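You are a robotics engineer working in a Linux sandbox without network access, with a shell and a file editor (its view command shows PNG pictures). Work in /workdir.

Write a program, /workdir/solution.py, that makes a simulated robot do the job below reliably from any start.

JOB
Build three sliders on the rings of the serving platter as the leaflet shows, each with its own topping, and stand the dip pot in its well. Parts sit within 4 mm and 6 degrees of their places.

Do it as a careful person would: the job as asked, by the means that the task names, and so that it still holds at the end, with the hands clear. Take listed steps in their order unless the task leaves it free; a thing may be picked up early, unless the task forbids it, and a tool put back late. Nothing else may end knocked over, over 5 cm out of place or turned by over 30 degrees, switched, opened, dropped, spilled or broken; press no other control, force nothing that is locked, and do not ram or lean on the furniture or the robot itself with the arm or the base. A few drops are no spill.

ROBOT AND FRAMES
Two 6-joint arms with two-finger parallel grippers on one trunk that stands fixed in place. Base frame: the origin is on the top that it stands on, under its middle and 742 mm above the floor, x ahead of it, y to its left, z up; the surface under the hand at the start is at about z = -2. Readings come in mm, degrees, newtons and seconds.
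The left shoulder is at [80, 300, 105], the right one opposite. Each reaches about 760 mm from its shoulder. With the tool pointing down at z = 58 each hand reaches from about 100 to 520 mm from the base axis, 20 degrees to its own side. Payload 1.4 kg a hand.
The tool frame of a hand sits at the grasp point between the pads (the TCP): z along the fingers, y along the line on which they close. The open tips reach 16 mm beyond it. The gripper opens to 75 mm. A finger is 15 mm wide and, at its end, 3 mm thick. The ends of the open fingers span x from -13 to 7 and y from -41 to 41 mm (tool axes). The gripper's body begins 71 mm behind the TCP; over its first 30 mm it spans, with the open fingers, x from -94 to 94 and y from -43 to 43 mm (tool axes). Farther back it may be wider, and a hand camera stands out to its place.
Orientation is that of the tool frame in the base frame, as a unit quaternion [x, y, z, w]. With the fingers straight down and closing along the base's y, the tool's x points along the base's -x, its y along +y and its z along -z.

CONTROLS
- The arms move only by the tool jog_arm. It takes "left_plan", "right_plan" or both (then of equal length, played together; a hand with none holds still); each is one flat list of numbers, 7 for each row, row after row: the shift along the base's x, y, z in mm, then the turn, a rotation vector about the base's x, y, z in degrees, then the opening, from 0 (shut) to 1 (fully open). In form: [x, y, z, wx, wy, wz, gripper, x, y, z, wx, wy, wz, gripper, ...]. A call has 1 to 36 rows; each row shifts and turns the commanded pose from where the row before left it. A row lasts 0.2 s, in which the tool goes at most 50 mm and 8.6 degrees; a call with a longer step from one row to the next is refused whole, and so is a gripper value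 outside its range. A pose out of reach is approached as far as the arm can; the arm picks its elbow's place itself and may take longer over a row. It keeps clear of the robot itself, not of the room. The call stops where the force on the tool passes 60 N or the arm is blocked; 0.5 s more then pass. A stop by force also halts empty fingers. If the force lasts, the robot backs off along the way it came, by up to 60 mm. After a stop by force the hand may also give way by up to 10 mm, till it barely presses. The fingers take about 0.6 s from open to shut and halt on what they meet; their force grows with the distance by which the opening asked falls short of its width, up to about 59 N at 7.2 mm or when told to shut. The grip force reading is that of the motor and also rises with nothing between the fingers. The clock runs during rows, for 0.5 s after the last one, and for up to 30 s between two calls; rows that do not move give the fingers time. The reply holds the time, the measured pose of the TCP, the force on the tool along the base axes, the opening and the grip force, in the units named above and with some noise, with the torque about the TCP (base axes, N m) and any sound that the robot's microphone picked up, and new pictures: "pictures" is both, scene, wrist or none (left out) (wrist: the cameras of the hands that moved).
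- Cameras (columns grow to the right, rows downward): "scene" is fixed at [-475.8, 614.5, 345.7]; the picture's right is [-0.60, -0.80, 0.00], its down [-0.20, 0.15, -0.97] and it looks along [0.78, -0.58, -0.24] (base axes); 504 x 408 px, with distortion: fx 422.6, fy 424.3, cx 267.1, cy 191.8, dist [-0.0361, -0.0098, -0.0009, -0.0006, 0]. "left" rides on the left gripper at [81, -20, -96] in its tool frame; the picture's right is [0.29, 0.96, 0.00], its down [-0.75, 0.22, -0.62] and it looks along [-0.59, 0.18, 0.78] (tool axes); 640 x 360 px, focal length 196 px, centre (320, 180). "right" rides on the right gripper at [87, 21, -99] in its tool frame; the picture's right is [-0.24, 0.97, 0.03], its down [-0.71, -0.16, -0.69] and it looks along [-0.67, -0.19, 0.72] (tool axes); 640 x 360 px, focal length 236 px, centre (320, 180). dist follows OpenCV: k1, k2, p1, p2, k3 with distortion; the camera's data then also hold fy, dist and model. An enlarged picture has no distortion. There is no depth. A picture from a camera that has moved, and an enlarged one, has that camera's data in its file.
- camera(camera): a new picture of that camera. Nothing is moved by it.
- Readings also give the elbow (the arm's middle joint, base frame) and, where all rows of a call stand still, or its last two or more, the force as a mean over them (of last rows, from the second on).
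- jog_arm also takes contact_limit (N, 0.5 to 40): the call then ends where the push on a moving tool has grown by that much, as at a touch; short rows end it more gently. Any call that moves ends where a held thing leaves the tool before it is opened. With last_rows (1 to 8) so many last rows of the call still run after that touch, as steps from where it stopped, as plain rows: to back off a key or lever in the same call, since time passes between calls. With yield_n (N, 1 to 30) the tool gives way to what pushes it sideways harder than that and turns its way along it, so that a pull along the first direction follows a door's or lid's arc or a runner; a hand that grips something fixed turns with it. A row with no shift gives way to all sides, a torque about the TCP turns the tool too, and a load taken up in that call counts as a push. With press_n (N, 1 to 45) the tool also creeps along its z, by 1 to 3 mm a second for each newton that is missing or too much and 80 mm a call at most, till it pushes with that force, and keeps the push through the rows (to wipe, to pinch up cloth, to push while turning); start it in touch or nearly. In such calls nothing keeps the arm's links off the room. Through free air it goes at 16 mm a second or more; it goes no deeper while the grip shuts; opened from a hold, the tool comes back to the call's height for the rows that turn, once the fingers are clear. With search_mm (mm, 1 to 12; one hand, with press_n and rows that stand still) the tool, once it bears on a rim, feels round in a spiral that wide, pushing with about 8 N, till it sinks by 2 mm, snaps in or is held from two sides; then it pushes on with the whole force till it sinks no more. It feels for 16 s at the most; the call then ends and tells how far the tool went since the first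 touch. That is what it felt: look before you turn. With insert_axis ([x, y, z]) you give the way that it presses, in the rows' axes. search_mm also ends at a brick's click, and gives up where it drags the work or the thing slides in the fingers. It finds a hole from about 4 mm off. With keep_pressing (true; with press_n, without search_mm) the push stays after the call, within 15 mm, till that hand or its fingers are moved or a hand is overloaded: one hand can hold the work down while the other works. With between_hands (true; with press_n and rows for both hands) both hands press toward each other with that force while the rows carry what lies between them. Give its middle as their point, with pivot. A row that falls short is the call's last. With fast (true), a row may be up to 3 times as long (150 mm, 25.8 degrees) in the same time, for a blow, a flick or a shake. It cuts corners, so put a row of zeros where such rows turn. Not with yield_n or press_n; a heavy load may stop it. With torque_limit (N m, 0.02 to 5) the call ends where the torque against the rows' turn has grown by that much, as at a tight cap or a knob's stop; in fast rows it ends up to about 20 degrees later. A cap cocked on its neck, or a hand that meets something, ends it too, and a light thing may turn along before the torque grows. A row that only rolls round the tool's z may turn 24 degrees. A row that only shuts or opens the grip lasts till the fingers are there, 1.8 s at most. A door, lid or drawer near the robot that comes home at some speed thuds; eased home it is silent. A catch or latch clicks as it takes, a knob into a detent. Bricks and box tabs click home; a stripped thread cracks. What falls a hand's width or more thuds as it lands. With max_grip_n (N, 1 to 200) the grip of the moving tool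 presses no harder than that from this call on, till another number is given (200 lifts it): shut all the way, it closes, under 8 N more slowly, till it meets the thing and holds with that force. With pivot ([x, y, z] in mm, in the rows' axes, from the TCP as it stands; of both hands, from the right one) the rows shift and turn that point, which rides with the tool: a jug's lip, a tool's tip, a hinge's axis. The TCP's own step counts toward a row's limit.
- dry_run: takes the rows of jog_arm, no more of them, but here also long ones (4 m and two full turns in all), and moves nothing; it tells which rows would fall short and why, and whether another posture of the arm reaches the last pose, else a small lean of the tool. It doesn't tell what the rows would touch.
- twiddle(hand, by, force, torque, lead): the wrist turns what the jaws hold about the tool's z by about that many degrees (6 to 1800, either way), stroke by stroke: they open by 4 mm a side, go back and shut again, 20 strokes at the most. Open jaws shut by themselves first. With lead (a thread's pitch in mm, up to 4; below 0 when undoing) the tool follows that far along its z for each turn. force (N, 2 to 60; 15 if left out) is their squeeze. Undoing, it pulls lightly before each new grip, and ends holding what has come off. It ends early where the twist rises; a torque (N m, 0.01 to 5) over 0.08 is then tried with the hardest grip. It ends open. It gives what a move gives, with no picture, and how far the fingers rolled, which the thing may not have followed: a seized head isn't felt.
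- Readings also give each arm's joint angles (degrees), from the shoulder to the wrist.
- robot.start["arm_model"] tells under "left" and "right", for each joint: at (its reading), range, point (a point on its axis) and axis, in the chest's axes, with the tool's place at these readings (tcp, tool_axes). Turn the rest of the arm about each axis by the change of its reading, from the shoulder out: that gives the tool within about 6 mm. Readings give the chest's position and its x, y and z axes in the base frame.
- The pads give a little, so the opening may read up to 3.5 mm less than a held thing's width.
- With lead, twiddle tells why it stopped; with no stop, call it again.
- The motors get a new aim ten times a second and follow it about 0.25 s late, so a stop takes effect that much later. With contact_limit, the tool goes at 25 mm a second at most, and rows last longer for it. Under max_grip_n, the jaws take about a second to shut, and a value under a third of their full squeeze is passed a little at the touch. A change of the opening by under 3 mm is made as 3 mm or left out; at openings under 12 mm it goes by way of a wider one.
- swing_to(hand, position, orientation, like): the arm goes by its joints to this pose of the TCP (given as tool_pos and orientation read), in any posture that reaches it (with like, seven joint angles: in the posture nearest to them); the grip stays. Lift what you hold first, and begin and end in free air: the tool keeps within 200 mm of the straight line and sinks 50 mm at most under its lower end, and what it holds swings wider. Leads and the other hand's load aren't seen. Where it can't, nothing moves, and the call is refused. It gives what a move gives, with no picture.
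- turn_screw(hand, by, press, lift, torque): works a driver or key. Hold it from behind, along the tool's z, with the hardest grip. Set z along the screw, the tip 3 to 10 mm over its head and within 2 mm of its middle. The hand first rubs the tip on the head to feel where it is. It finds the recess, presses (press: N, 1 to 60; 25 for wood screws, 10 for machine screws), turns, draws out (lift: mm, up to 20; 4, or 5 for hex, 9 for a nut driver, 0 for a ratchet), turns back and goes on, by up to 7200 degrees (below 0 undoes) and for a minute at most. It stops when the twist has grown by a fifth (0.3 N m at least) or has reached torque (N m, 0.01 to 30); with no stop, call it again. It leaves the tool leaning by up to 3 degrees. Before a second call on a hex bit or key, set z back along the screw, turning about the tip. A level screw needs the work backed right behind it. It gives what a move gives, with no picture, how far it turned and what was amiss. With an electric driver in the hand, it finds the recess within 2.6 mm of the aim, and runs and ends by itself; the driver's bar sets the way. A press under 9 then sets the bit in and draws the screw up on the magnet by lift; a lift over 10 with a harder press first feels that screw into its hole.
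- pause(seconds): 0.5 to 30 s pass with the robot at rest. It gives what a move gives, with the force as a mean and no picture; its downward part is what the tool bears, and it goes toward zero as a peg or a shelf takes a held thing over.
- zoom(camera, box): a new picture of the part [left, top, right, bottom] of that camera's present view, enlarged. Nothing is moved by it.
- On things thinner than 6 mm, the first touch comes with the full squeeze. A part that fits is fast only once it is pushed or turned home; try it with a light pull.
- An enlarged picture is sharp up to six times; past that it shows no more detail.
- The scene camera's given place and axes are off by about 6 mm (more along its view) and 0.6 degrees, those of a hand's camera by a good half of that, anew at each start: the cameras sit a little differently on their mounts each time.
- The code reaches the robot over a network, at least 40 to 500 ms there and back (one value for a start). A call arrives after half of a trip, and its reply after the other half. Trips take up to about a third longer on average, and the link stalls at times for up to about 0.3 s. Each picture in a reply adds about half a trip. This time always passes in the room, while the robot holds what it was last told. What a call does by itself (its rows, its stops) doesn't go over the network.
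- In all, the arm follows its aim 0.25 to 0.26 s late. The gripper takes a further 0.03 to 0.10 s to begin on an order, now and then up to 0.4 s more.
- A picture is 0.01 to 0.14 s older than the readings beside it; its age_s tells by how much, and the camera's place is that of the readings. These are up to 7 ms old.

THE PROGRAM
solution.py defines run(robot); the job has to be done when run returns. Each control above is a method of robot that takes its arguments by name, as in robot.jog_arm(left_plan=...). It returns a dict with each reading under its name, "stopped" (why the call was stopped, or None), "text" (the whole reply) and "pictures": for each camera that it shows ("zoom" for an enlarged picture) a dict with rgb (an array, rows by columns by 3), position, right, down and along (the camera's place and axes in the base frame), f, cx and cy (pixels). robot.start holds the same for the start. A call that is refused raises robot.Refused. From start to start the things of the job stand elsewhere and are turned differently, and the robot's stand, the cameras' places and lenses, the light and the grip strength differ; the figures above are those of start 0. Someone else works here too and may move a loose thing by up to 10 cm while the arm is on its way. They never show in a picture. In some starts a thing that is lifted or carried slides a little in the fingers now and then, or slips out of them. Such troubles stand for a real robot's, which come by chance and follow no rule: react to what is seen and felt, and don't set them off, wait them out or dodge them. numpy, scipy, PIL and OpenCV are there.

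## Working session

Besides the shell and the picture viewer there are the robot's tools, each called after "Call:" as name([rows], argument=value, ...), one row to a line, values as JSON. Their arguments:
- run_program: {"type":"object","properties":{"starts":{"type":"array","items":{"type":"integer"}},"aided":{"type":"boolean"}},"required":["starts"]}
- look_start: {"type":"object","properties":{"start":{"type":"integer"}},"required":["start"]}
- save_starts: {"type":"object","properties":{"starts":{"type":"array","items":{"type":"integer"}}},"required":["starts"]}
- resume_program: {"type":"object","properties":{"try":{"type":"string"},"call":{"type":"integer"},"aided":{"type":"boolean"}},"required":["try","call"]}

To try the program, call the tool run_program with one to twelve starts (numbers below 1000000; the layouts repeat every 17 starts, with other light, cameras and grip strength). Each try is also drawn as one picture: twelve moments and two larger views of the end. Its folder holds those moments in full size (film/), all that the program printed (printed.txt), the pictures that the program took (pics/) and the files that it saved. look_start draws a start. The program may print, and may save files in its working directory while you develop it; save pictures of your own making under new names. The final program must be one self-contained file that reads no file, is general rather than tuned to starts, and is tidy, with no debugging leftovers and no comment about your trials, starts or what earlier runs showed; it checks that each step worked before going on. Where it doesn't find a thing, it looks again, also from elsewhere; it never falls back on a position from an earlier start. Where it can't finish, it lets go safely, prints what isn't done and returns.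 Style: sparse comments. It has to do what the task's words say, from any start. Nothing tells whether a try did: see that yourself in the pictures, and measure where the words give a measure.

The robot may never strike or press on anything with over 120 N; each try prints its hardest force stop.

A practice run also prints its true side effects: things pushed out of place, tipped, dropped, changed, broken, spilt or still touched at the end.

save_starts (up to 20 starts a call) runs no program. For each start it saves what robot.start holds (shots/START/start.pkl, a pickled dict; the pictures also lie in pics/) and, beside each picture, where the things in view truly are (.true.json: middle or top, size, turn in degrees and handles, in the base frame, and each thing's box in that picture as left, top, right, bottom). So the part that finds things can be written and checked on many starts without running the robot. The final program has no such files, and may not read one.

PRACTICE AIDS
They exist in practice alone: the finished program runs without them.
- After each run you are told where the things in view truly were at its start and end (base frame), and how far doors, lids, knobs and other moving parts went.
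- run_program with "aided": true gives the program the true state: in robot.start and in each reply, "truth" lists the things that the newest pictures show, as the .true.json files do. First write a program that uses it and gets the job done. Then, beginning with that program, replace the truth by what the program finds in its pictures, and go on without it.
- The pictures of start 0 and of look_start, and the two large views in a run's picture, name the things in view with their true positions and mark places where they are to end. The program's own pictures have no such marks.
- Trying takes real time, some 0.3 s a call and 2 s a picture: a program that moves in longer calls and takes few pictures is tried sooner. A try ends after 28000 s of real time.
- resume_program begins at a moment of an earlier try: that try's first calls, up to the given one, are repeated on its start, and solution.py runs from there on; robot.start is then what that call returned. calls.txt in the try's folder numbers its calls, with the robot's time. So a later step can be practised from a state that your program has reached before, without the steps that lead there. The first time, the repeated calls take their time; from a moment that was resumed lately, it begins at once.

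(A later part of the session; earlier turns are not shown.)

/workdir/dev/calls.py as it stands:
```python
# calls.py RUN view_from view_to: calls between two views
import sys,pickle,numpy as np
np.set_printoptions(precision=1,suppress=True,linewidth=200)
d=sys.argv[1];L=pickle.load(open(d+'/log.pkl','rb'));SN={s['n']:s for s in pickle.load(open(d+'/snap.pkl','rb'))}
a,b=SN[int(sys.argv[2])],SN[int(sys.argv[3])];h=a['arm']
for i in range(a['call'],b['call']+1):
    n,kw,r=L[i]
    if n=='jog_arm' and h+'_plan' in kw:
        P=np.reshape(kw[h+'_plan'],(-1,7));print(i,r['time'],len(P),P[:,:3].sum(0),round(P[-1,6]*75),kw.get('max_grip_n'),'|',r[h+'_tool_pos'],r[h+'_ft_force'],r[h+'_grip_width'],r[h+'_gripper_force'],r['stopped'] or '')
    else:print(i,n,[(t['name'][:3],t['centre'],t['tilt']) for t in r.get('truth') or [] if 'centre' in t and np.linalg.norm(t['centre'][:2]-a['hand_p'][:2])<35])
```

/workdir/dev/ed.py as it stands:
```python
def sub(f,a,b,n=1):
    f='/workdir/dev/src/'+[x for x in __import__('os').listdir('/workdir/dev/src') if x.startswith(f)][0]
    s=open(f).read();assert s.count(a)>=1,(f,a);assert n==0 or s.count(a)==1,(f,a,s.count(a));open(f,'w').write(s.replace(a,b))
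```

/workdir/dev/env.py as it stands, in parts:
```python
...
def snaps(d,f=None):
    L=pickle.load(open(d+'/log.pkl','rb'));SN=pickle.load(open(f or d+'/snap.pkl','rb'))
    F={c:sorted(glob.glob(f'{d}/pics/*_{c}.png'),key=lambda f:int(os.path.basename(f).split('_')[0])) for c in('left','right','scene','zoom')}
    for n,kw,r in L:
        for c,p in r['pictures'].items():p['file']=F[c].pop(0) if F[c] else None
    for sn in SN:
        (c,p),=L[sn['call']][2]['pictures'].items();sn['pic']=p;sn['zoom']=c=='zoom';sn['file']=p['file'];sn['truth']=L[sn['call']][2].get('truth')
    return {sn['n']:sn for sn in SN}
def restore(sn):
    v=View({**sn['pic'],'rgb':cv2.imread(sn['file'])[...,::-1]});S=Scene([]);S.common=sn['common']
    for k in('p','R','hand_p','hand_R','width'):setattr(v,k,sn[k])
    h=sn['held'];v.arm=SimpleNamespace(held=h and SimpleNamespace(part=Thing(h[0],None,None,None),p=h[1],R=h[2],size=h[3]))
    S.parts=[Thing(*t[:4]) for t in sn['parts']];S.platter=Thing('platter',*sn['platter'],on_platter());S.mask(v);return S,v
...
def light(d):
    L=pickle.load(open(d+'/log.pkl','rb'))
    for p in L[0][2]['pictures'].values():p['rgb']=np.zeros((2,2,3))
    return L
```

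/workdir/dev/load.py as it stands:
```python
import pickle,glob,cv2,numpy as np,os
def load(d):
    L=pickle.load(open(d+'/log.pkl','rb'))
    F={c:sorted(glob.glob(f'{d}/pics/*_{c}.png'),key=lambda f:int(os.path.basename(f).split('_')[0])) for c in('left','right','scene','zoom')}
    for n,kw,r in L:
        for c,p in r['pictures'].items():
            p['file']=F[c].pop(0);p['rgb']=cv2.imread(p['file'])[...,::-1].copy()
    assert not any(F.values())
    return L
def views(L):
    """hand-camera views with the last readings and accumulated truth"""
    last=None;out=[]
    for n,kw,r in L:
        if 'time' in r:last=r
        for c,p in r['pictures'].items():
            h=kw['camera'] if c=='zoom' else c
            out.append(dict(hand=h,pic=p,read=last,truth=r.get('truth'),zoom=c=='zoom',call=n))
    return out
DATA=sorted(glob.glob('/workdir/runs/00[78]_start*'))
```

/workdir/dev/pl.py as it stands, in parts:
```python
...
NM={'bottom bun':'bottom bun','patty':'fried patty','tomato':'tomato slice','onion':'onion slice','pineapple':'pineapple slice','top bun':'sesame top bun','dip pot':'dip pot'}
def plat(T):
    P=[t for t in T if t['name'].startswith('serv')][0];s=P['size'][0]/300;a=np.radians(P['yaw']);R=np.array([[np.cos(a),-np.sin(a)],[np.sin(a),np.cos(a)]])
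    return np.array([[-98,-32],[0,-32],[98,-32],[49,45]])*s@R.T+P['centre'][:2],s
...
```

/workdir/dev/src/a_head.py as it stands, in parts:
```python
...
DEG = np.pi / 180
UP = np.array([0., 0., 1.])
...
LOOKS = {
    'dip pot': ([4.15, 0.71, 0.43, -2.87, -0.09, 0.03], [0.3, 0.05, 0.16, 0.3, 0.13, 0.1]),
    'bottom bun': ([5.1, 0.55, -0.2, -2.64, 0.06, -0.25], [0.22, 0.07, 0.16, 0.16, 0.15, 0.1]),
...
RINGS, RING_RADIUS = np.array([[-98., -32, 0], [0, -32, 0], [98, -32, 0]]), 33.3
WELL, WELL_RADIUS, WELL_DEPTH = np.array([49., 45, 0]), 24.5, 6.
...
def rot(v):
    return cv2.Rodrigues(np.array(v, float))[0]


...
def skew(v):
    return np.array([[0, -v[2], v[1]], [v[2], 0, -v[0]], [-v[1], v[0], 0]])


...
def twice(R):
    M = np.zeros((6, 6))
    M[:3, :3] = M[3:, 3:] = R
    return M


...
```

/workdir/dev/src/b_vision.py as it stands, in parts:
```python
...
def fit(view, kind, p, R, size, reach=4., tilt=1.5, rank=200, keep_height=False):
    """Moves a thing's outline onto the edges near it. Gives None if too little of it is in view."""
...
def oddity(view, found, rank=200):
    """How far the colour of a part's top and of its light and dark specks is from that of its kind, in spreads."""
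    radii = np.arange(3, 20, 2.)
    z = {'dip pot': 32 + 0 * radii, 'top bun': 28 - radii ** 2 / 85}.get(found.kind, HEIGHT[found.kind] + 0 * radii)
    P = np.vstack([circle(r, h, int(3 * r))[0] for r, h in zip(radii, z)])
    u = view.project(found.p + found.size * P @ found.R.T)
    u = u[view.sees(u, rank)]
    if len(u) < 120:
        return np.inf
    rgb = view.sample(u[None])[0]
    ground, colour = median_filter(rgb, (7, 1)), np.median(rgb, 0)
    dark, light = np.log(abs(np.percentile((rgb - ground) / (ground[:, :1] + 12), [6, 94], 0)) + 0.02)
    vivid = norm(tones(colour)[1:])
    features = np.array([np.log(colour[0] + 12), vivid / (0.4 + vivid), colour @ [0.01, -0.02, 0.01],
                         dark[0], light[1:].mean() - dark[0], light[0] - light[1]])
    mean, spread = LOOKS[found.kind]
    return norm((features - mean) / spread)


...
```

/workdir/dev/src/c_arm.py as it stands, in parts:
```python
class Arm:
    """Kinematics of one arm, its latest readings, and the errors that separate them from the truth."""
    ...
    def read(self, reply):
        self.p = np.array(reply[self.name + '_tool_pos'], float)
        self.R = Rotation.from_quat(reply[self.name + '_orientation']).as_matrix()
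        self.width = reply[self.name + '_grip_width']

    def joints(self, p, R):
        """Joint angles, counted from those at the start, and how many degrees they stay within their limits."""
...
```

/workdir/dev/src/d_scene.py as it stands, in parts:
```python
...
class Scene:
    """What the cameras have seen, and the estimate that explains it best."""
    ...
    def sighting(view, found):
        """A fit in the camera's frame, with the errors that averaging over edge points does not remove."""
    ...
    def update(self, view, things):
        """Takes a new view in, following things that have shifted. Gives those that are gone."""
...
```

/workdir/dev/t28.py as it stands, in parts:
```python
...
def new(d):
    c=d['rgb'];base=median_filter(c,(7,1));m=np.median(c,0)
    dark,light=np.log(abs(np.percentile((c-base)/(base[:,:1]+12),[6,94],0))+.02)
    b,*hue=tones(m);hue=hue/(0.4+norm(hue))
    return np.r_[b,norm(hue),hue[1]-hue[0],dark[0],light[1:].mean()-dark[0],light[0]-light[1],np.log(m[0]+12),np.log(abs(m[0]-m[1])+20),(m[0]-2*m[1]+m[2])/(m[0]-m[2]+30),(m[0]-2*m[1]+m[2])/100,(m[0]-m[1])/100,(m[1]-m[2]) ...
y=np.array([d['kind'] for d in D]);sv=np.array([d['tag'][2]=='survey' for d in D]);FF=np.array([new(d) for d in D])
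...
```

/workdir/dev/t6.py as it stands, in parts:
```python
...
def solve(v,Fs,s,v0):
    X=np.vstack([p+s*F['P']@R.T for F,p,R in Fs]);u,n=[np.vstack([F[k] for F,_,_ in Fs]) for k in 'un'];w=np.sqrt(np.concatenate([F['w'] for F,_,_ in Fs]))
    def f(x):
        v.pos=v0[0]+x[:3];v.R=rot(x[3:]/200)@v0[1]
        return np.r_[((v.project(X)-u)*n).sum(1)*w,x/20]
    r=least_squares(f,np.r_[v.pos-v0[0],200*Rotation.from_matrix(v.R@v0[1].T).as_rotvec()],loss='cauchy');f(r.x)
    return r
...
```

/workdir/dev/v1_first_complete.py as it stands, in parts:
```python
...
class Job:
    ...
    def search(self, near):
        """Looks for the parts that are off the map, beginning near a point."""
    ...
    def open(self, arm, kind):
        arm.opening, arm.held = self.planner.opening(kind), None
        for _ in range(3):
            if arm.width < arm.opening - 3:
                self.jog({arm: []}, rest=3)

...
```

```bash
cd /workdir && export OMP_NUM_THREADS=1 OPENBLAS_NUM_THREADS=1; sed -i 's|(m\[0\]-2\*m\[1\]+m\[2\])/100,|np.arcsinh((m[0]-2*m[1]+m[2])/40),|; s|^for cols in.*|for cols in([6,1,9,3,4,5],):|; s|^for k in(.patty.*|for k in():|' dev/t28.py; python3 dev/t28.py
```

```text
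    'dip pot': ([4.14, 0.71, 0.85, -2.87, -0.09, 0.03], [0.29, 0.04, 0.28, 0.29, 0.13, 0.09]),
    'bottom bun': ([5.11, 0.55, -0.39, -2.64, 0.06, -0.25], [0.21, 0.07, 0.35, 0.15, 0.15, 0.1]),
    'patty': ([4.46, 0.67, 0.54, -2.05, -0.42, 0.25], [0.25, 0.04, 0.24, 0.19, 0.18, 0.11]),
    'tomato': ([5.05, 0.67, 1.53, -2.08, -0.36, 0.46], [0.22, 0.08, 0.28, 0.25, 0.2, 0.22]),
    'onion': ([5.09, 0.28, 0.57, -2.54, -0.11, -0.05], [0.2, 0.11, 0.34, 0.43, 0.21, 0.09]),
    'pineapple': ([5.19, 0.72, -1.18, -1.17, -1.52, -0.09], [0.19, 0.06, 0.43, 0.2, 0.17, 0.13]),
    'top bun': ([4.77, 0.65, 0.54, -2.22, 1.35, -0.28], [0.24, 0.07, 0.33, 0.23, 0.45, 0.12]),
dip pot    92 own 0,5,50 [0.66 0.81 0.99] mean [0.96 0.04 0.11 0.09 0.12 0.   0.11] wins [92  0  0  0  0  0  0] [516   0   4   1   0   0   3]
bottom bun 218 own 0,5,50 [0.59 0.84 0.98] mean [0.03 0.96 0.02 0.03 0.48 0.   0.21] wins [  0 212   0   0   6   0   0] [  1 358   0   0   4   0   1]
patty      311 own 0,5,50 [0.63 0.87 0.98] mean [0.35 0.04 0.96 0.42 0.23 0.01 0.18] wins [  2   0 304   5   0   0   0] [  4   0 553   7   3   0   0]
tomato     87 own 0,5,50 [0.53 0.89 0.98] mean [0.06 0.01 0.16 0.96 0.04 0.   0.03] wins [ 0  0  0 87  0  0  0] [  0   0   1 238   0   0   0]
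onion      82 own 0,5,50 [0.57 0.81 0.99] mean [0.02 0.27 0.01 0.13 0.96 0.   0.12] wins [ 0  0  0  0 82  0  0] [  0   0   0   0 189   0   2]
pineapple  88 own 0,5,50 [0.48 0.73 0.98] mean [0.   0.   0.   0.   0.   0.94 0.  ] wins [ 0  0  0  0  0 88  0] [  0   0   0   0   0 150   0]
top bun    305 own 0,5,50 [0.65 0.87 0.99] mean [0.   0.02 0.01 0.01 0.05 0.   0.96] wins [  0   1   0   0   0   0 304] [  0   0   0   0   0   0 464]
ring       230 own 0,5,50 [0.01 0.02 0.1 ] mean [0.54 0.08 0.13 0.04 0.2  0.   0.1 ] wins [185   0   0   0  45   0   0] [0 0 0 0 0 0 0]
```

```bash
cd /workdir/dev && export OMP_NUM_THREADS=1 OPENBLAS_NUM_THREADS=1; python3 - <<'E'
from ed import sub
s=open('src/a_head.py').read();a=s.index("    'dip pot': ([4.15");b=s.index('}',a)
sub('a',s[a:b],'''    'dip pot': ([4.15, 0.71, 0.85, -2.87, -0.09, 0.03], [0.3, 0.05, 0.3, 0.3, 0.13, 0.1]),
    'bottom bun': ([5.1, 0.55, -0.38, -2.64, 0.06, -0.25], [0.22, 0.07, 0.33, 0.16, 0.15, 0.1]),
    'patty': ([4.45, 0.67, 0.5, -2.0, -0.42, 0.25], [0.26, 0.045, 0.25, 0.2, 0.18, 0.12]),
    'tomato': ([5.05, 0.73, 1.53, -2.05, -0.34, 0.46], [0.22, 0.075, 0.27, 0.25, 0.2, 0.22]),
    'onion': ([5.1, 0.29, 0.57, -2.54, -0.11, -0.05], [0.21, 0.11, 0.32, 0.43, 0.22, 0.1]),
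    'pineapple': ([5.2, 0.72, -1.2, -1.15, -1.5, -0.09], [0.22, 0.07, 0.45, 0.24, 0.22, 0.14]),
    'top bun': ([4.77, 0.65, 0.54, -2.22, 1.45, -0.28], [0.25, 0.07, 0.35, 0.24, 0.38, 0.13]),
''')
sub('b','colour @ [0.01, -0.02, 0.01],','np.arcsinh(colour @ [1, -2, 1] / 40),')
E
cat > t31.py <<'E'
from env import *
from pl import plat,NM
import collections
from scipy.optimize import lsq_linear
D=collections.defaultdict(list);ALL=[]
for d in sys.argv[1:]:
    SN=list(snaps(d).values());T0=pickle.load(open(d+'/log.pkl','rb'))[0][2]['truth'];G,s=plat(T0);P=[t for t in T0 if t['name'].startswith('serv')][0];rows=[]
    for sn,w,a in zip(SN,SN[1:],SN[2:]):
        if sn['held'] and not w['held'] and a['zoom']:
            kind=sn['held'][0];k=np.argmin(norm(G-sn['hand_p'][:2],axis=1));g=G[k];y=sn['hand_R'][:2,1];y=y/norm(y);A=np.array([[-y[1],y[0]],y])
            t=min([t for t in a['truth'] if t['name']==NM[kind]],key=lambda t:norm(t['centre'][:2]-g),default=None)
            if not t or norm(t['centre'][:2]-g)>25 or a['parts'][-1][0]!=kind:continue
            S,v=restore(w);S2,z=restore(a);size=S.size/1.0103;part=S2.parts[-1]
            if part.rest is None:continue
            z.R=v.hand_R@z.hand_R.T@z.R;z.p=v.p
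            f=fit(v,'platter',S.platter.p,S.platter.R,size,8.,1.5,0)
            q=fit(z,kind,part.p,part.R,size,8.,8 if kind=='dip pot' else .3,z.rank[part],kind!='dip pot')
            W=Scene.sighting(z,q).weight;W=(twice(z.R)@W@twice(z.R.T));tl=skew(f.R[:,2])@q.R[:,2]
            spot=f.p+size*f.R@(np.vstack([RINGS,WELL])[k]+UP*(-6 if k==3 else part.rest[2]-18));B=np.vstack([f.R[:,:2],np.zeros((3,2))])
            m=(f.R[:,:2]@solve(B.T@W@B,B.T@W@np.r_[q.p-spot,tl]))[:2];e=t['centre'][:2]-g;r=g-P['centre'][:2]
            if norm(m)>25:continue
            rows.append((kind,A,e,m,np.array([[1,0,-r[1]*np.pi/180,r[0]/300],[0,1,r[0]*np.pi/180,r[1]/300]]),a['n'],q.match,(q.p-spot)[2],A@f.R[:2,2]/DEG))
    J=np.vstack([r[4] for r in rows]);b=np.concatenate([r[3]-r[2] for r in rows])
    x=lsq_linear(np.vstack([J/.6,np.eye(4)/.5]),np.r_[b/.6,0,0,0,0],(-.5,.5)).x
    R=np.array([r[1]@(r[3]-r[2]-r[4]@x) for r in rows])
    print(d[5:],x,'mean',R.mean(0),'sd',R.std(0),['%d %s %s m%.2f dz%.1f'%(r[5],r[0][:3],v.round(1),r[6],r[7]) for r,v in zip(rows,R) if norm(v)>1.8])
    for r,v in zip(rows,R):D[r[0]].append(np.r_[v,r[1]@(r[2]+r[4]@x),r[7],r[8]])
for k,v in D.items():print('%-10s diff/true/dz/tilt mean'%k,np.mean(v,0),'sd',np.std(v,0))
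E
cd ..; python3 dev/t31.py runs/02[345]*
```

```text
023_start5 [-0.5  -0.28 -0.48  0.34] mean [0.17 0.09] sd [0.52 0.26] []
024_start2 [ 0.21  0.27 -0.38  0.25] mean [ 0.06 -0.02] sd [0.47 0.31] []
024_start4 [ 0.14 -0.03 -0.23  0.35] mean [0.14 0.11] sd [0.44 0.33] []
024_start6 [-0.05 -0.22  0.13  0.47] mean [ 0.01 -0.02] sd [0.44 0.19] []
024_start7 [-0.21  0.13  0.1  -0.26] mean [0.12 0.02] sd [0.55 0.25] []
024_start8 [-0.5  -0.42  0.29  0.04] mean [ 0.2  -0.04] sd [0.4  0.28] []
024_start9 [ 0.01 -0.37  0.08 -0.23] mean [ 0.1  -0.07] sd [0.55 0.32] []
025_start0 [-0.2  -0.03 -0.5   0.16] mean [ 0.11 -0.05] sd [0.5  0.25] []
025_start1 [0.31 0.1  0.28 0.24] mean [-0.05  0.03] sd [0.41 0.37] []
025_start10 [-0.34  0.38 -0.22  0.13] mean [ 0.03 -0.04] sd [0.57 0.2 ] []
025_start11 [-0.21 -0.5   0.21 -0.16] mean [0.02 0.24] sd [0.54 0.21] []
025_start12 [ 0.32  0.21 -0.17  0.07] mean [ 0.15 -0.02] sd [0.55 0.23] []
025_start13 [-0.45 -0.01 -0.24  0.38] mean [ 0.14 -0.06] sd [0.29 0.33] []
025_start14 [-0.43  0.29  0.03  0.17] mean [0.07 0.1 ] sd [0.45 0.26] []
025_start15 [-0.19  0.06  0.5   0.36] mean [0.08 0.26] sd [0.47 0.27] []
025_start16 [-0.07  0.16 -0.27  0.15] mean [-0.04 -0.08] sd [0.31 0.3 ] []
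025_start3 [-0.02  0.19  0.14  0.03] mean [-0.03  0.07] sd [0.05 0.43] []
dip pot    diff/true/dz/tilt mean [-0.4  -0.1  -0.26  0.43 -1.05  0.   -0.02] sd [0.45 0.33 1.04 0.95 0.41 0.14 0.13]
bottom bun diff/true/dz/tilt mean [-0.11  0.1  -0.43 -0.45 -0.19 -0.03 -0.  ] sd [0.29 0.28 1.69 0.95 0.47 0.15 0.12]
patty      diff/true/dz/tilt mean [ 0.11 -0.01  0.04 -0.44  0.07 -0.02 -0.06] sd [0.34 0.29 1.15 0.72 0.7  0.13 0.15]
tomato     diff/true/dz/tilt mean [-0.09 -0.02  0.05 -0.18  0.   -0.05 -0.08] sd [0.37 0.24 2.55 1.06 1.55 0.13 0.14]
onion      diff/true/dz/tilt mean [ 0.03 -0.04 -0.56  0.89 -0.27  0.05 -0.03] sd [0.31 0.29 1.14 0.69 0.24 0.15 0.13]
pineapple  diff/true/dz/tilt mean [-0.02  0.14 -0.29  0.2   0.63  0.02  0.03] sd [0.32 0.23 0.89 0.55 0.62 0.19 0.18]
top bun    diff/true/dz/tilt mean [ 0.52  0.03 -0.21  0.2  -0.15 -0.07 -0.02] sd [0.53 0.32 1.37 0.98 1.07 0.17 0.16]
```

```bash
cd /workdir && cat > dev/mv.py <<'E'
# motion of things that are not being handled
import sys,pickle,numpy as np
from numpy.linalg import norm
from pl import NM
for d in sys.argv[1:]:
    L=pickle.load(open(d+'/log.pkl','rb'));SN=pickle.load(open(d+'/snap.pkl','rb'));known=[];out=[]
    for i,sn in enumerate(SN):
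        T=[t for t in L[sn['call']][2].get('truth') or [] if 'centre' in t and 'yaw' in t]
        busy={NM[s['held'][0]] for s in SN[max(0,i-2):i+1] if s['held']}
        for t in T:
            c=np.array(t['centre']);k=min([k for k in known if k['name']==t['name']],key=lambda k:norm(k['centre']-c),default=None)
            if t['name'] in busy and norm((c-sn['hand_p'])[:2])<40:
                known=[q for q in known if not(q['name']==t['name'] and norm((q['centre']-c)[:2])<25)]
                if sn['held']:continue
                k=None
            if k is None or norm(k['centre']-c)>25:known.append(dict(t));continue
            if norm(k['centre']-c)>1.5 or abs(t['tilt']-k['tilt'])>1:out.append('%d %s %s t%d'%(sn['n'],t['name'],(c-k['centre']).astype(int),t['tilt']));k.update(t)
    print(d[5:],'; '.join(out))
E
python3 dev/mv.py runs/02[345]*
```

```text
023_start5 
024_start2 
024_start4 
024_start6 
024_start7 124 bottom bun [ 1 -1 -1] t0
024_start8 
024_start9 117 fried patty [-2  1  0] t0; 117 bottom bun [-2  1  0] t0
025_start0 
025_start1 
025_start10 
025_start11 
025_start12 
025_start13 
025_start14 
025_start15 
025_start16 63 fried patty [ 1 -2  0] t0; 63 fried patty [ 1 -2  0] t0; 63 sesame top bun [ 2 -1  0] t0; 63 fried patty [ 2 -2  0] t0; 63 white tray [ 2 -3  0] t0; 64 white tray [-1  2  0] t0; 72 fried patty [1 2 0] t0; 72 fried patty [0 2 0] t0; 79 fried patty [ 0 -2  0] t0; 79 fried patty [ 1 -2  0] t0; 79 white tray [ 2 -1  0] t0
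025_start3 
```

```bash
cd /workdir && cat > dev/seg.sh <<'E'
#!/bin/sh
# seg.sh RUN view: the log of the carry that contains this view number
awk -v n="$2" '/^PLAN/{if(f)exit;b=""} {b=b $0 "\n"} ($1=="look"||$1=="inspect")&&$2==n{f=1} END{printf "%s",b}' runs/$1/out.txt | sed 's/array//g; s/np.float64//g; s/  */ /g' | cut -c1-140
E
chmod +x dev/seg.sh; dev/seg.sh 024_start9 117; python3 dev/calls.py runs/024_start9 113 118; dev/seg.sh 024_start4 57;  python3 dev/calls.py runs/024_start4 50 58; dev/seg.sh 024_start4 69 | grep 'held\|width'; dev/seg.sh 024_start8 57| grep 'held\|width'; dev/seg.sh 025_start0 36| grep 'held\|width'
```

```text
PLAN tomato [-97. -32. 30.] left [239.7 328.7 -2.4] tilt 10 turn 50 cost 1.7 None
 travel [237.8 325.5 71.9] [ 1.7 0.2 -0.9] 63.5
 travel [237.8 325.5 52.6] [-5.4 -0.4 0.3] 63.5
 look 107 ['tom'] absent [] [-0. -0. -0.] 1.011
 inspect 108 tomato True [-0.1 -0. 0. ] [ 0. -0. -0.]
 inspect 109 tomato True [ 0.1 0. -0. ] [-0.1 0. -0. ]
 settle [0. 0.2 5.3]
 inspect 110 tomato True [-0.2 -0. 0.1] [ 0.2 -0.2 0. ]
 settle [2.4 0.4 5.7]
 settle [ 0.6 -0.6 3.1]
 settle [-0.8 -0.7 0.6]
 width tomato -9.8
 held [-1.1 -0. 19. ] raw [ 0.2 -0.3 -0. ] [-0. -0. 0.] [0.99, 1.0] 42.4
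 held [-1.1 -0. 19. ] raw [ 0.2 -0.1 -0.2] [-0. 0. -0.] [0.94, 1.0] 42.4
 travel [239.7 326.5 75.7] [0.9 1.1 0.4] 42.4
 travel [384.2 -10.3 78.8] [-0.6 -1.5 1.4] 42.4
 look 113 ['pin', 'pla'] absent [] [0.3 0.7 0.2] 1.0109
 held [-1.1 -0. 19. ] raw [ 0.4 -0.3 -0.6] [-0. 0. 0.] [0.84, 0.89] 42.4
 look 115 ['pin', 'pla'] absent [] [-0.4 -0.1 -0.2] 1.0109
 held [-1.1 -0. 19. ] raw [ 0.6 -0.3 -0.8] [-0. -0. 0.] [0.79, 0.81] 42.4
 settle [-3.4 2.4 7.5]
 settle [ 1.5 -1.4 4.4]
 settle [-1.4 1.1 0.1]
 settle [ 1.9 -2.1 3. ]
 settle [-1.9 1.6 0.3]
 settle [ 2. -1.5 3.1]
 settle [-2.1 1. -0.1]
 settle [-1.6 0.6 0.4]
 settle [ 1. -1. 4.7]
 settle [-1.5 1.2 1.6]
 settle [-0.8 1. 2.2]
 settle [ 2.5 -2.1 3.2]
 settle [-1.4 1.6 -0.1]
 settle [-1.2 1.6 0.2]
 look 117 ['pin', 'pla'] absent [] [-0.8 -0.6 -0.2] 1.0108
 inspect 118 tomato True [-0. -2. 0.] [-0.9 -0.7 -0.2]
 placed tomato (([ 0.8, 2. , -0. ]), ([-0.3, 0.2]))
267 camera [('fri', [389.0, -14.0, 33.0], 0), ('tom', [389.0, -13.0, 65.0], 1), ('bot', [389.0, -13.0, 18.0], 0)]
268 zoom [('fri', [389.0, -14.0, 33.0], 0), ('tom', [389.0, -13.0, 65.0], 1), ('bot', [389.0, -13.0, 18.0], 0)]
269 331.9 2 [  0.1   0.6 -11.8] 0 None | [383.0, -16.1, 70.8] [1.1, 0.0, 0.7] 42.4 1.4 
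270 camera [('fri', [389.0, -14.0, 33.0], 0), ('tom', [385.0, -10.0, 53.0], 2), ('bot', [389.0, -13.0, 18.0], 0)]
271 zoom [('fri', [389.0, -14.0, 33.0], 0), ('tom', [385.0, -11.0, 53.0], 2), ('bot', [389.0, -13.0, 18.0], 0)]
272 333.6 1 [ 3.4 -2.4 -3.4] 0 None | [387.7, -19.9, 67.7] [-2.8, 3.9, -1.2] 42.4 2.0 
273 334.6 1 [-1.5  1.4 -1.3] 0 None | [385.1, -17.5, 63.3] [-0.6, 0.2, -1.1] 42.4 1.5 
274 335.5 1 [ 1.4 -1.1  0. ] 0 None | [388.1, -20.5, 66.3] [-4.4, 3.2, -1.7] 42.4 1.7 
275 336.4 1 [-1.9  2.1  0. ] 0 None | [384.6, -17.0, 63.5] [3.5, -4.6, 0.8] 42.4 1.2 
276 337.3 1 [ 1.9 -1.6  0. ] 0 None | [388.3, -19.9, 66.4] [-4.1, 3.7, -2.4] 42.4 1.7 
277 338.2 1 [-2.   1.5 -0. ] 0 None | [384.4, -17.5, 63.1] [3.4, -3.6, 1.9] 42.6 1.4 
278 339.1 1 [0.  0.  2.5] 0 None | [384.8, -17.9, 63.6] [0.2, 0.7, -0.6] 42.4 1.5 
279 340.1 1 [ 1.6 -0.6  0. ] 0 None | [387.3, -19.4, 68.0] [-3.6, 2.3, -0.4] 42.4 1.4 
280 341.1 1 [-1.  1. -2.] 0 None | [385.0, -17.3, 64.8] [1.8, -2.2, 0.2] 42.4 1.0 
281 342.0 1 [ 1.5 -1.2  0. ] 0 None | [385.6, -17.5, 65.4] [-3.2, 2.7, -1.0] 42.4 1.5 
282 342.9 1 [ 0.8 -1.   0. ] 0 None | [388.7, -20.5, 66.5] [-3.8, 3.7, -1.5] 42.4 1.7 
283 343.8 1 [-2.5  2.1 -0.1] 0 None | [385.1, -17.0, 63.1] [3.6, -4.4, 1.1] 42.4 1.5 
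284 344.7 1 [0.  0.  2.5] 0 None | [385.3, -16.9, 63.4] [0.2, 0.0, -1.1] 42.4 1.7 
285 345.6 1 [ 1.2 -1.6  0. ] 0 None | [387.7, -19.4, 67.7] [-2.7, 2.6, -1.5] 42.4 1.8 
286 347.1 3 [0. 0. 0.] 64 None | [386.3, -18.5, 66.1] [3.5, -3.5, 1.0] 64.4 0.0 
287 348.8 5 [ 0.1  0.3 26.1] 64 None | [388.1, -19.8, 94.4] [-3.1, 4.4, -2.4] 64.4 0.0 
288 camera [('fri', [387.0, -13.0, 33.0], 0), ('tom', [390.0, -15.0, 45.0], 0), ('bot', [387.0, -12.0, 18.0], 0)]
289 zoom [('fri', [387.0, -13.0, 33.0], 0), ('tom', [390.0, -15.0, 45.0], 0), ('bot', [387.0, -12.0, 18.0], 0)]
PLAN bottom bun [ 97. -32. 0.] left [322.4 466.7 4. ] tilt 0 turn 0 cost 0.0 None
 travel [320.7 465.6 63.4] [-3.4 2. -0.1] 69.2
 travel [320.7 465.6 59.5] [-0.1 0.3 0.5] 69.2
 look 47 ['bot', 'pat', 'pat', 'pat'] absent [] [-0.1 0.4 -0.2] 0.9887
 inspect 48 bottom bun True [ 0.1 0.5 -0. ] [-0.2 0.2 -0.2]
 inspect 49 bottom bun True [ 0. 0.1 -0. ] [-0. -0. 0.1]
 settle [ 2. -0.4 7.8]
 inspect 50 bottom bun True [-0.3 0.2 -0. ] [ 0.4 -0.5 -0. ]
 settle [ 0. -1.9 5.4]
 settle [ 0.4 -1. 2.4]
 settle [ 0.2 -0.4 2.4]
 settle [1.5 0.9 1.6]
 settle [0.6 0.4 0.7]
 width bottom bun -4.9
 held [-2.9 -0. 18.6] raw [-0.7 0. 0.9] [0.1 0. 0. ] [1.0, 1.0] 52.4
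 held [-2.9 -0. 18.6] raw [-0. -0.1 -0. ] [0.1 0. 0. ] [1.0, 1.0] 52.4
 travel [321.1 467.5 54.3] [-0.1 -0.4 -1. ] 52.4
 travel [346.5 146.6 57.3] [ 2. -0.5 2.5] 52.4
 look 53 ['pin', 'pat', 'pla'] absent [] [ 0.4 0.2 -0.2] 0.9886
 held [-2.9 -0. 18.6] raw [ 0.1 -0. -0.2] [ 0. -0. 0.] [0.87, 0.85] 52.4
 look 55 ['pin', 'top', 'pat', 'pla'] absent [] [ 0.2 0.3 -0. ] 0.9883
 held [-2.9 -0. 18.6] raw [ 0. -0.1 -0.2] [ 0. -0.1 0. ] [0.91, 0.91] 52.4
 settle [-1.9 0.6 9.3]
 settle [-1.2 0.4 4.1]
 settle [-0.1 -0.7 2.6]
 look 57 ['pin', 'pat', 'pla'] absent [] [ 0.5 0.2 -0.6] 0.9887
 inspect 58 bottom bun True [-4.6 0.5 -0.1] [ 0.5 0.3 -0.7]
 placed bottom bun (([ 0.1, 4.8, -0.1]), ([ 0.1, -0.2]))
117 zoom [('bot', [316.0, 468.0, 11.0], 0)]
118 169.9 1 [-0.   1.9 -2.4] 69 None | [314.8, 457.5, 25.1] [-2.5, -1.4, -0.3] 69.2 0.0 
119 170.9 1 [-0.4  1.  -0.3] 69 None | [314.6, 458.0, 25.1] [-2.0, -1.3, 0.1] 69.2 0.0 
120 171.8 1 [-0.2  0.4 -0.8] 69 None | [315.9, 459.3, 24.3] [-2.1, -1.9, 0.9] 69.2 0.0 
121 172.7 1 [-1.5 -0.9  0. ] 69 None | [315.1, 458.8, 23.5] [0.8, -0.4, 0.6] 69.2 0.0 
122 175.1 4 [0. 0. 0.] 0 1.5 | [313.6, 458.2, 23.1] [0.2, -0.1, -0.2] 52.4 1.1 
123 176.6 4 [0. 0. 0.] 0 1.5 | [313.6, 458.2, 23.1] [-0.2, 0.7, -0.3] 52.4 1.5 
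124 zoom [('bot', [315.0, 467.0, 11.0], 0)]
125 178.4 3 [ 0.3  0.1 20. ] 0 None | [315.3, 459.5, 41.2] [1.0, -0.1, -0.4] 52.4 1.2 
126 zoom [('bot', [317.0, 468.0, 29.0], 0)]
127 179.9 2 [ 0.2  0.1 13.5] 0 None | [315.4, 459.2, 53.7] [0.3, 0.3, -1.9] 52.4 0.8 
128 184.7 20 [  25.9 -307.5    4.8] 0 None | [343.4, 151.2, 60.9] [-2.6, 1.7, -0.8] 52.4 1.2 
129 camera []
130 zoom []
131 186.7 2 [ -2.7   0.3 -14.4] 0 None | [339.1, 152.0, 47.7] [0.7, 1.5, 1.3] 52.4 0.5 
132 camera []
133 zoom []
134 188.5 1 [ 1.9 -0.6 -4.3] 0 None | [339.9, 151.7, 42.6] [-2.8, 1.1, -0.5] 52.4 0.9 
135 189.5 1 [ 1.2 -0.4 -1.5] 0 None | [341.1, 150.6, 41.2] [-2.1, 2.2, -0.2] 52.4 1.6 
136 191.0 3 [0. 0. 0.] 69 None | [341.6, 150.3, 41.6] [-3.1, 2.7, -0.4] 69.4 0.0 
137 192.8 5 [ 0.5  0.  32.1] 69 None | [342.1, 150.2, 71.6] [0.2, -1.0, -0.6] 69.4 0.1 
138 camera []
139 zoom []
 width bottom bun -10.8
 held [-0.8 0. 18.8] raw [-2.9 -0.2 1.7] [-0. 0. -0.] [0.77, 0.82] 46.5
 held [-0.8 0. 18.8] raw [-0.1 0. 0.2] [-0. -0. 0.] [0.88, 0.9] 46.5
 held [-0.8 0. 18.8] raw [-0.1 -0. 0.2] [-0. 0. 0.] [0.88, 0.88] 46.5
 held [-0.8 0. 18.8] raw [-0.1 0. 0.2] [-0. 0. 0.] [0.89, 0.88] 46.5
 width bottom bun -15.7
 held [-2.7 0. 20.2] raw [4. 0.3 2. ] [0. 0.1 0. ] [0.98, 0.98] 43.5
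 held [-2.7 0. 20.2] raw [-0.1 -0.1 0.1] [0. 0.1 0. ] [1.0, 1.0] 43.5
 held [-2.7 0. 20.2] raw [ 0.6 -0.1 -1.1] [-0. 0.1 -0. ] [1.0, 1.0] 43.5
 held [-2.7 0. 20.2] raw [ 0.4 -0. -0.9] [-0. 0.1 0. ] [0.98, 1.0] 43.5
 width bottom bun -8.9
 held [-2.9 -0. 19.8] raw [ 3.2 -0.4 1.5] [0. 0.1 0. ] [1.0, 1.0] 45.5
 held [-2.9 -0. 19.8] raw [-0.2 0.1 0.4] [0. 0.1 0. ] [1.0, 1.0] 45.5
 held [-2.9 -0. 19.8] raw [ 0.2 0.1 -0.3] [-0. 0.1 0. ] [0.99, 0.99] 45.5
 held [-2.9 -0. 19.8] raw [ 0.2 0.1 -0.2] [-0. 0.1 -0. ] [0.99, 0.87] 45.5
```

```bash
cd /workdir && export OMP_NUM_THREADS=1 OPENBLAS_NUM_THREADS=1; cat >> dev/t31.py <<'E'
E
python3 - <<'E'
s=open('/workdir/dev/t31.py').read()
s=s.replace("    for r,v in zip(rows,R):D[r[0]]","    ALL+=[(d,r[5],r[0],r[1]@(r[2]+r[4]@x),r[1]) for r in rows]\n    for r,v in zip(rows,R):D[r[0]]")+"pickle.dump(ALL,open('/tmp/placed.pkl','wb'))\n"
open('/workdir/dev/t31.py','w').write(s)
E
python3 dev/t31.py runs/02[345]* >/dev/null; cat > dev/t32.py <<'E'
import pickle,re,numpy as np,collections
np.set_printoptions(precision=2,suppress=True,linewidth=200)
V=lambda s:np.array(s.split(),float)
D=collections.defaultdict(list)
for d,n,kind,e,A in pickle.load(open('/tmp/placed.pkl','rb')):
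    seg=[s for s in open(d+'/out.txt').read().split('PLAN') if f'inspect {n} ' in s][0]
    raws=[V(m) for m in re.findall(r'raw \[(.*?)\]',seg)];st=V(re.findall(r'settle \[(.*?)\]',seg)[-1]);w=float(re.search(r'width \D+ (-?[\d.]+)',seg).group(1));hp=V(re.search(r'held \[(.*?)\]',seg).group(1))
    if 'slid' in seg:print('slid',d[5:],n,kind,e,[r.round(1).tolist() for r in raws]);continue
    ray=np.array([-.75,.19*(1 if ' left ' in seg else -1),1]);lv=[r-ray*r[2] for r in raws];tilt=int(re.search(r'tilt (\d+)',seg).group(1))
    D[kind].append(np.r_[e-A@st[:2],lv[0][:2],lv[-1][:2],w,hp[0],tilt/10,st[2],np.sign(ray[1])])
for k,v in D.items():
    v=np.array(v);print(k,len(v),'mean',v.mean(0)[:6],'sd',v.std(0)[:6])
    for c,cols in((0,[2]),(0,[2,4,8]),(0,[2,4,6,7,8,9]),(1,[3,5,10])):
        J=np.c_[np.ones(len(v)),v[:,cols]];x=np.linalg.solve(J.T@J+.3*np.eye(J.shape[1]),J.T@v[:,c]);r=v[:,c]-J@x;print('    ','xy'[c],cols,x,'res sd %.2f mad %.2f'%(r.std(),1.48*np.median(abs(r))))
E
python3 dev/t32.py
cat > dev/t33.py <<'E'
from env import *
for d in sys.argv[1:]:
    L=light(d)
    for h in('left','right'):
        a=Arm(h,L[0][2]);last=np.zeros(6);R=[]
        for n,kw,r in L[1:]:
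            if n!='jog_arm' or 'refused' in r:continue
            q0=a.joints(a.p,a.R)[0]
            if h+'_plan' in kw:
                P=np.reshape(kw[h+'_plan'],(-1,7));p,Q=a.p,a.R;q=q0;before=last.copy()
                for row in P:
                    p,Q=p+row[:3],rot(row[3:6]*DEG)@Q;q1=a.joints(p,Q)[0];last=np.where(abs(q1-q)>.03*DEG,np.sign(q1-q),last);q=q1
                a.read(r)
                if len(P)==1:R.append([(q-q0)/DEG,(a.joints(a.p,a.R)[0]-q)/DEG,before*last<0])
        if len(R)<20:continue
        R=np.array(R);o=''
        for j in range(4):
            c,e,rev=R[:,0,j],R[:,1,j],R[:,2,j]>0;big=abs(c)>.08;s=np.sign(c)
            o+=' | rev %5.2f±%.2f on %5.2f±%.2f'%((e*s)[rev&big].mean(),(e*s)[rev&big].std(),(e*s)[~rev&big].mean(),(e*s)[~rev&big].std()) if j<3 else ' | wrist %.2f'%e.std()
        print(d[5:],h[0],len(R),o)
E
python3 dev/t33.py runs/02[45]* 2>/dev/null
```

```text
slid 023_start5 167 top bun [-0.07  0.96] [[-0.8, 2.1, 1.6], [0.3, -1.7, -1.3], [0.7, -0.4, -0.8], [1.2, -0.5, -1.2]]
slid 024_start2 44 bottom bun [-1.27 -0.34] [[0.1, 0.4, -0.3], [0.1, 0.1, 0.2], [1.2, 0.2, 5.2], [-0.1, -0.0, 0.2]]
slid 024_start2 68 bottom bun [-7.08 -1.  ] [[-4.0, -0.1, 2.7], [3.7, 1.4, -5.4], [0.2, -0.3, 0.4], [0.5, 0.0, -0.2]]
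slid 024_start2 152 onion [-2.44  1.16] [[-2.5, 0.1, 0.4], [0.1, 0.0, -0.1], [1.3, 0.1, 0.6], [0.1, -0.0, -0.1]]
slid 024_start2 188 top bun [-2.47  0.41] [[-1.2, -0.1, 1.1], [0.2, 0.1, -0.3], [3.1, 1.0, -3.2], [-0.1, -0.1, 0.5]]
slid 024_start2 212 top bun [-2.79 -0.2 ] [[-0.6, -0.3, 0.7], [2.4, 0.7, -2.2], [2.8, 1.0, -3.0], [3.4, 1.1, -3.7]]
slid 024_start4 168 top bun [-5.74  1.55] [[-1.5, 0.1, 1.4], [0.3, 0.2, -0.4], [1.0, 0.2, -1.0], [4.5, 0.7, -4.3]]
slid 024_start4 192 top bun [0.14 2.69] [[-1.5, 1.2, 2.9], [1.0, -1.0, -1.9], [1.5, 0.1, -1.5], [2.2, 0.3, -2.1]]
slid 024_start6 58 bottom bun [-0.37 -0.9 ] [[-1.1, -0.5, 0.2], [-1.5, 1.6, 2.0], [0.6, -0.2, -0.7], [1.4, -0.5, -2.3]]
slid 024_start7 131 tomato [ 4.05 -0.2 ] [[0.4, -0.0, 1.7], [-1.7, -0.2, 2.3], [-1.8, -0.2, 2.5], [13.5, 1.9, -4.7]]
slid 024_start8 34 bottom bun [-0.76 -0.95] [[-0.5, -0.3, 1.5], [-0.2, 0.0, 0.4], [0.5, -0.0, 3.7], [0.4, -0.1, 0.1]]
slid 025_start10 34 bottom bun [0.08 0.42] [[-0.9, 0.3, 3.0], [0.0, -0.3, 0.2], [2.2, -0.1, -0.1], [0.2, 0.0, -0.4]]
slid 025_start11 168 top bun [-2.53  0.53] [[-1.4, 0.5, 1.2], [-2.1, -0.6, 4.3], [2.7, 0.4, -5.3], [0.4, -0.0, -0.5]]
slid 025_start12 173 top bun [0.68 0.62] [[-0.0, 0.3, 0.4], [-0.0, 0.1, -0.1], [-0.3, -0.0, 0.3], [1.4, -0.2, 8.8]]
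slid 025_start13 172 top bun [-0.41  0.94] [[-0.9, 0.5, 4.5], [1.3, -0.7, -3.0], [2.1, -0.6, -5.3], [0.5, -0.3, -0.1]]
slid 025_start13 196 top bun [-2.98  0.42] [[-1.8, 0.6, 3.3], [2.3, -0.8, -1.8], [3.2, -0.7, -3.5], [-0.0, -0.1, -0.0]]
slid 025_start16 86 bottom bun [ 0.25 -2.82] [[-3.0, -1.3, 3.9], [0.0, -0.0, 5.0], [0.0, 0.0, -0.0], [0.4, 0.1, -0.4]]
dip pot 17 mean [-0.26  0.53 -0.16  0.05 -0.02 -0.01] sd [1.2  1.1  0.66 0.33 0.13 0.05]
     x [2] [-0.19  0.42] res sd 1.17 mad 1.26
     x [2, 4, 8] [-0.39  0.53 -0.    0.23] res sd 1.15 mad 1.13
     x [2, 4, 6, 7, 8, 9] [-1.3   0.26 -0.19  0.17 -0.08  0.37  0.6 ] res sd 1.11 mad 0.98
     y [3, 5, 10] [ 0.15 -0.1  -1.12 -0.9 ] res sd 0.71 mad 0.88
bottom bun 52 mean [-0.22 -0.34  0.29 -0.23 -0.02  0.01] sd [1.38 0.93 1.13 0.37 0.17 0.11]
     x [2] [-0.45  0.8 ] res sd 1.05 mad 0.71
     x [2, 4, 8] [-0.48  0.81 -0.3   0.09] res sd 1.04 mad 0.72
     x [2, 4, 6, 7, 8, 9] [-0.59  0.8  -0.22  0.03 -0.25  0.54 -0.06] res sd 1.02 mad 0.75
     y [3, 5, 10] [-0.08  0.35  0.69 -0.4 ] res sd 0.79 mad 0.74
patty 51 mean [ 0.02 -0.37 -0.21 -0.08  0.01 -0.14] sd [0.95 0.8  0.78 0.31 0.29 0.22]
     x [2] [0.18 0.74] res sd 0.74 mad 0.62
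     x [2, 4, 8] [ 0.19  0.73  0.3  -0.03] res sd 0.74 mad 0.68
     x [2, 4, 6, 7, 8, 9] [-0.24  0.82  0.31  0.   -0.03  0.11  0.23] res sd 0.71 mad 0.71
     y [3, 5, 10] [ 0.01  0.44  0.4  -0.33] res sd 0.76 mad 0.59
tomato 23 mean [-0.25 -0.05 -0.01  0.    0.16 -0.04] sd [2.48 1.13 1.5  0.33 0.18 0.15]
     x [2] [-0.24  0.95] res sd 2.03 mad 1.18
     x [2, 4, 8] [-1.16  1.01  5.4   0.09] res sd 1.56 mad 1.18
     x [2, 4, 6, 7, 8, 9] [-0.63  1.03  5.48  0.03  0.3  -0.4   0.1 ] res sd 1.53 mad 1.07
     y [3, 5, 10] [-0.05  1.27  0.39 -0.21] res sd 0.92 mad 0.80
onion 17 mean [-0.41  0.8  -0.16  0.25 -0.33  0.  ] sd [0.99 0.71 0.81 0.2  0.21 0.12]
     x [2] [-0.33  0.47] res sd 0.91 mad 0.64
     x [2, 4, 8] [-0.75  0.46 -1.28  0.  ] res sd 0.82 mad 0.94
     x [2, 4, 6, 7, 8, 9] [-1.24  0.23 -1.16  0.09 -0.14  0.29  0.28] res sd 0.75 mad 0.71
     y [3, 5, 10] [ 0.1   0.16  0.74 -0.74] res sd 0.58 mad 0.46
pineapple 16 mean [-0.23  0.14 -0.05 -0.01 -0.06  0.04] sd [0.78 0.67 0.52 0.25 0.2  0.13]
     x [2] [-0.21  0.28] res sd 0.76 mad 0.73
     x [2, 4, 8] [-0.26  0.27  0.05  0.05] res sd 0.76 mad 0.80
     x [2, 4, 6, 7, 8, 9] [-0.5   0.25 -0.2   0.38 -0.04  0.05  0.29] res sd 0.69 mad 0.59
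     y [3, 5, 10] [ 0.01  0.05  0.07 -0.25] res sd 0.62 mad 0.56
top bun 48 mean [ 0.03 -0.02 -0.01  0.05  0.14  0.04] sd [0.9  1.01 0.58 0.56 0.39 0.3 ]
     x [2] [0.04 0.56] res sd 0.83 mad 0.95
     x [2, 4, 8] [-0.2   0.64  0.28  0.24] res sd 0.80 mad 0.92
     x [2, 4, 6, 7, 8, 9] [-0.73  0.63  0.21 -0.05 -0.14  0.49 -0.02] res sd 0.78 mad 0.91
     y [3, 5, 10] [-0.16  0.41  0.52 -0.42] res sd 0.82 mad 0.82
024_start2 r 98  | rev -0.03±0.13 on  0.02±0.13 | rev -0.23±0.18 on -0.00±0.25 | rev -0.21±0.33 on  0.10±0.26 | wrist 0.21
024_start4 l 65  | rev -0.04±0.04 on -0.01±0.09 | rev -0.24±0.17 on -0.05±0.21 | rev -0.24±0.25 on  0.03±0.22 | wrist 0.18
024_start4 r 29  | rev -0.02±0.09 on  0.07±0.13 | rev -0.08±0.19 on  0.01±0.30 | rev -0.05±0.44 on  0.16±0.45 | wrist 0.21
024_start6 l 23  | rev -0.00±0.07 on  0.04±0.05 | rev -0.53±0.00 on -0.05±0.21 | rev -0.22±0.25 on  0.04±0.28 | wrist 0.19
024_start6 r 49  | rev -0.04±0.09 on  0.01±0.07 | rev -0.24±0.13 on -0.06±0.24 | rev -0.19±0.31 on  0.18±0.26 | wrist 0.22
024_start7 l 30  | rev -0.05±0.09 on -0.00±0.05 | rev -0.16±0.18 on -0.06±0.28 | rev -0.30±0.23 on  0.07±0.28 | wrist 0.22
024_start7 r 45  | rev -0.15±0.07 on  0.03±0.13 | rev -0.26±0.19 on -0.06±0.32 | rev -0.17±0.40 on  0.08±0.31 | wrist 0.17
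024_start8 l 51  | rev  0.01±0.11 on -0.01±0.13 | rev -0.23±0.20 on -0.11±0.19 | rev -0.26±0.27 on  0.05±0.36 | wrist 0.22
024_start8 r 21  | rev -0.01±0.12 on -0.08±0.06 | rev -0.08±0.03 on -0.07±0.17 | rev  0.05±0.35 on  0.23±0.48 | wrist 0.16
024_start9 l 54  | rev  0.01±0.08 on  0.01±0.05 | rev -0.20±0.26 on -0.05±0.23 | rev  0.05±0.58 on  0.28±0.46 | wrist 0.24
024_start9 r 24  | rev -0.00±0.07 on -0.05±0.10 | rev -0.28±0.04 on -0.02±0.23 | rev -0.22±0.25 on -0.04±0.16 | wrist 0.18
025_start0 l 38  | rev -0.12±0.03 on  0.01±0.10 | rev -0.15±0.19 on -0.08±0.26 | rev -0.24±0.18 on  0.07±0.28 | wrist 0.19
025_start0 r 30  | rev -0.03±0.07 on  0.02±0.06 | rev -0.12±0.32 on -0.10±0.22 | rev -0.38±0.33 on  0.12±0.29 | wrist 0.18
025_start1 l 26  | rev -0.01±0.03 on -0.03±0.09 | rev -0.43±0.24 on -0.06±0.21 | rev -0.43±0.40 on  0.26±0.28 | wrist 0.25
025_start1 r 32  | rev -0.01±0.11 on  0.01±0.07 | rev -0.27±0.22 on -0.08±0.24 | rev -0.31±0.36 on  0.01±0.18 | wrist 0.27
025_start10 l 39  | rev -0.04±0.09 on -0.00±0.07 | rev -0.21±0.17 on  0.06±0.26 | rev  0.01±0.40 on  0.13±0.28 | wrist 0.24
025_start10 r 39  | rev -0.08±0.11 on -0.03±0.09 | rev -0.36±0.25 on -0.06±0.25 | rev -0.26±0.26 on -0.05±0.24 | wrist 0.18
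025_start11 l 40  | rev -0.03±0.09 on  0.03±0.15 | rev -0.25±0.10 on -0.04±0.23 | rev -0.25±0.18 on  0.01±0.18 | wrist 0.15
025_start11 r 28  | rev  0.02±0.07 on  0.10±0.12 | rev -0.18±0.23 on  0.02±0.25 | rev  0.07±0.49 on  0.04±0.24 | wrist 0.24
025_start12 l 44  | rev -0.10±0.15 on  0.00±0.12 | rev  0.01±0.25 on -0.09±0.25 | rev -0.29±0.19 on  0.02±0.28 | wrist 0.18
025_start12 r 41  | rev -0.07±0.09 on -0.03±0.13 | rev -0.30±0.20 on  0.02±0.17 | rev  0.09±0.65 on  0.13±0.55 | wrist 0.24
025_start13 l 52  | rev -0.10±0.19 on  0.00±0.12 | rev -0.26±0.19 on -0.04±0.26 | rev -0.12±0.22 on -0.02±0.26 | wrist 0.16
025_start13 r 33  | rev  0.02±0.13 on  0.01±0.10 | rev -0.21±0.27 on -0.01±0.32 | rev  0.03±0.64 on  0.06±0.43 | wrist 0.21
025_start14 l 37  | rev -0.04±0.05 on  0.00±0.06 | rev -0.21±0.13 on -0.06±0.24 | rev -0.18±0.35 on -0.02±0.19 | wrist 0.16
025_start14 r 26  | rev -0.05±0.00 on -0.15±0.10 | rev -0.38±0.15 on -0.03±0.28 | rev -0.10±0.35 on -0.04±0.21 | wrist 0.22
025_start15 l 29  | rev -0.03±0.11 on  0.02±0.04 | rev   nan±nan on  0.01±0.25 | rev -0.20±0.22 on  0.01±0.19 | wrist 0.16
025_start15 r 27  | rev  0.01±0.02 on  0.08±0.07 | rev -0.14±0.09 on -0.07±0.20 | rev -0.15±0.25 on  0.10±0.18 | wrist 0.19
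025_start16 l 42  | rev  0.02±0.05 on  0.01±0.12 | rev -0.18±0.18 on -0.03±0.26 | rev -0.14±0.28 on  0.04±0.35 | wrist 0.17
025_start16 r 34  | rev -0.08±0.09 on -0.00±0.10 | rev -0.16±0.15 on -0.01±0.21 | rev  0.11±0.35 on -0.02±0.25 | wrist 0.20
025_start3 r 21  | rev -0.05±0.05 on  0.03±0.04 | rev -0.44±0.19 on  0.01±0.27 | rev -0.25±0.25 on  0.31±0.36 | wrist 0.23
```

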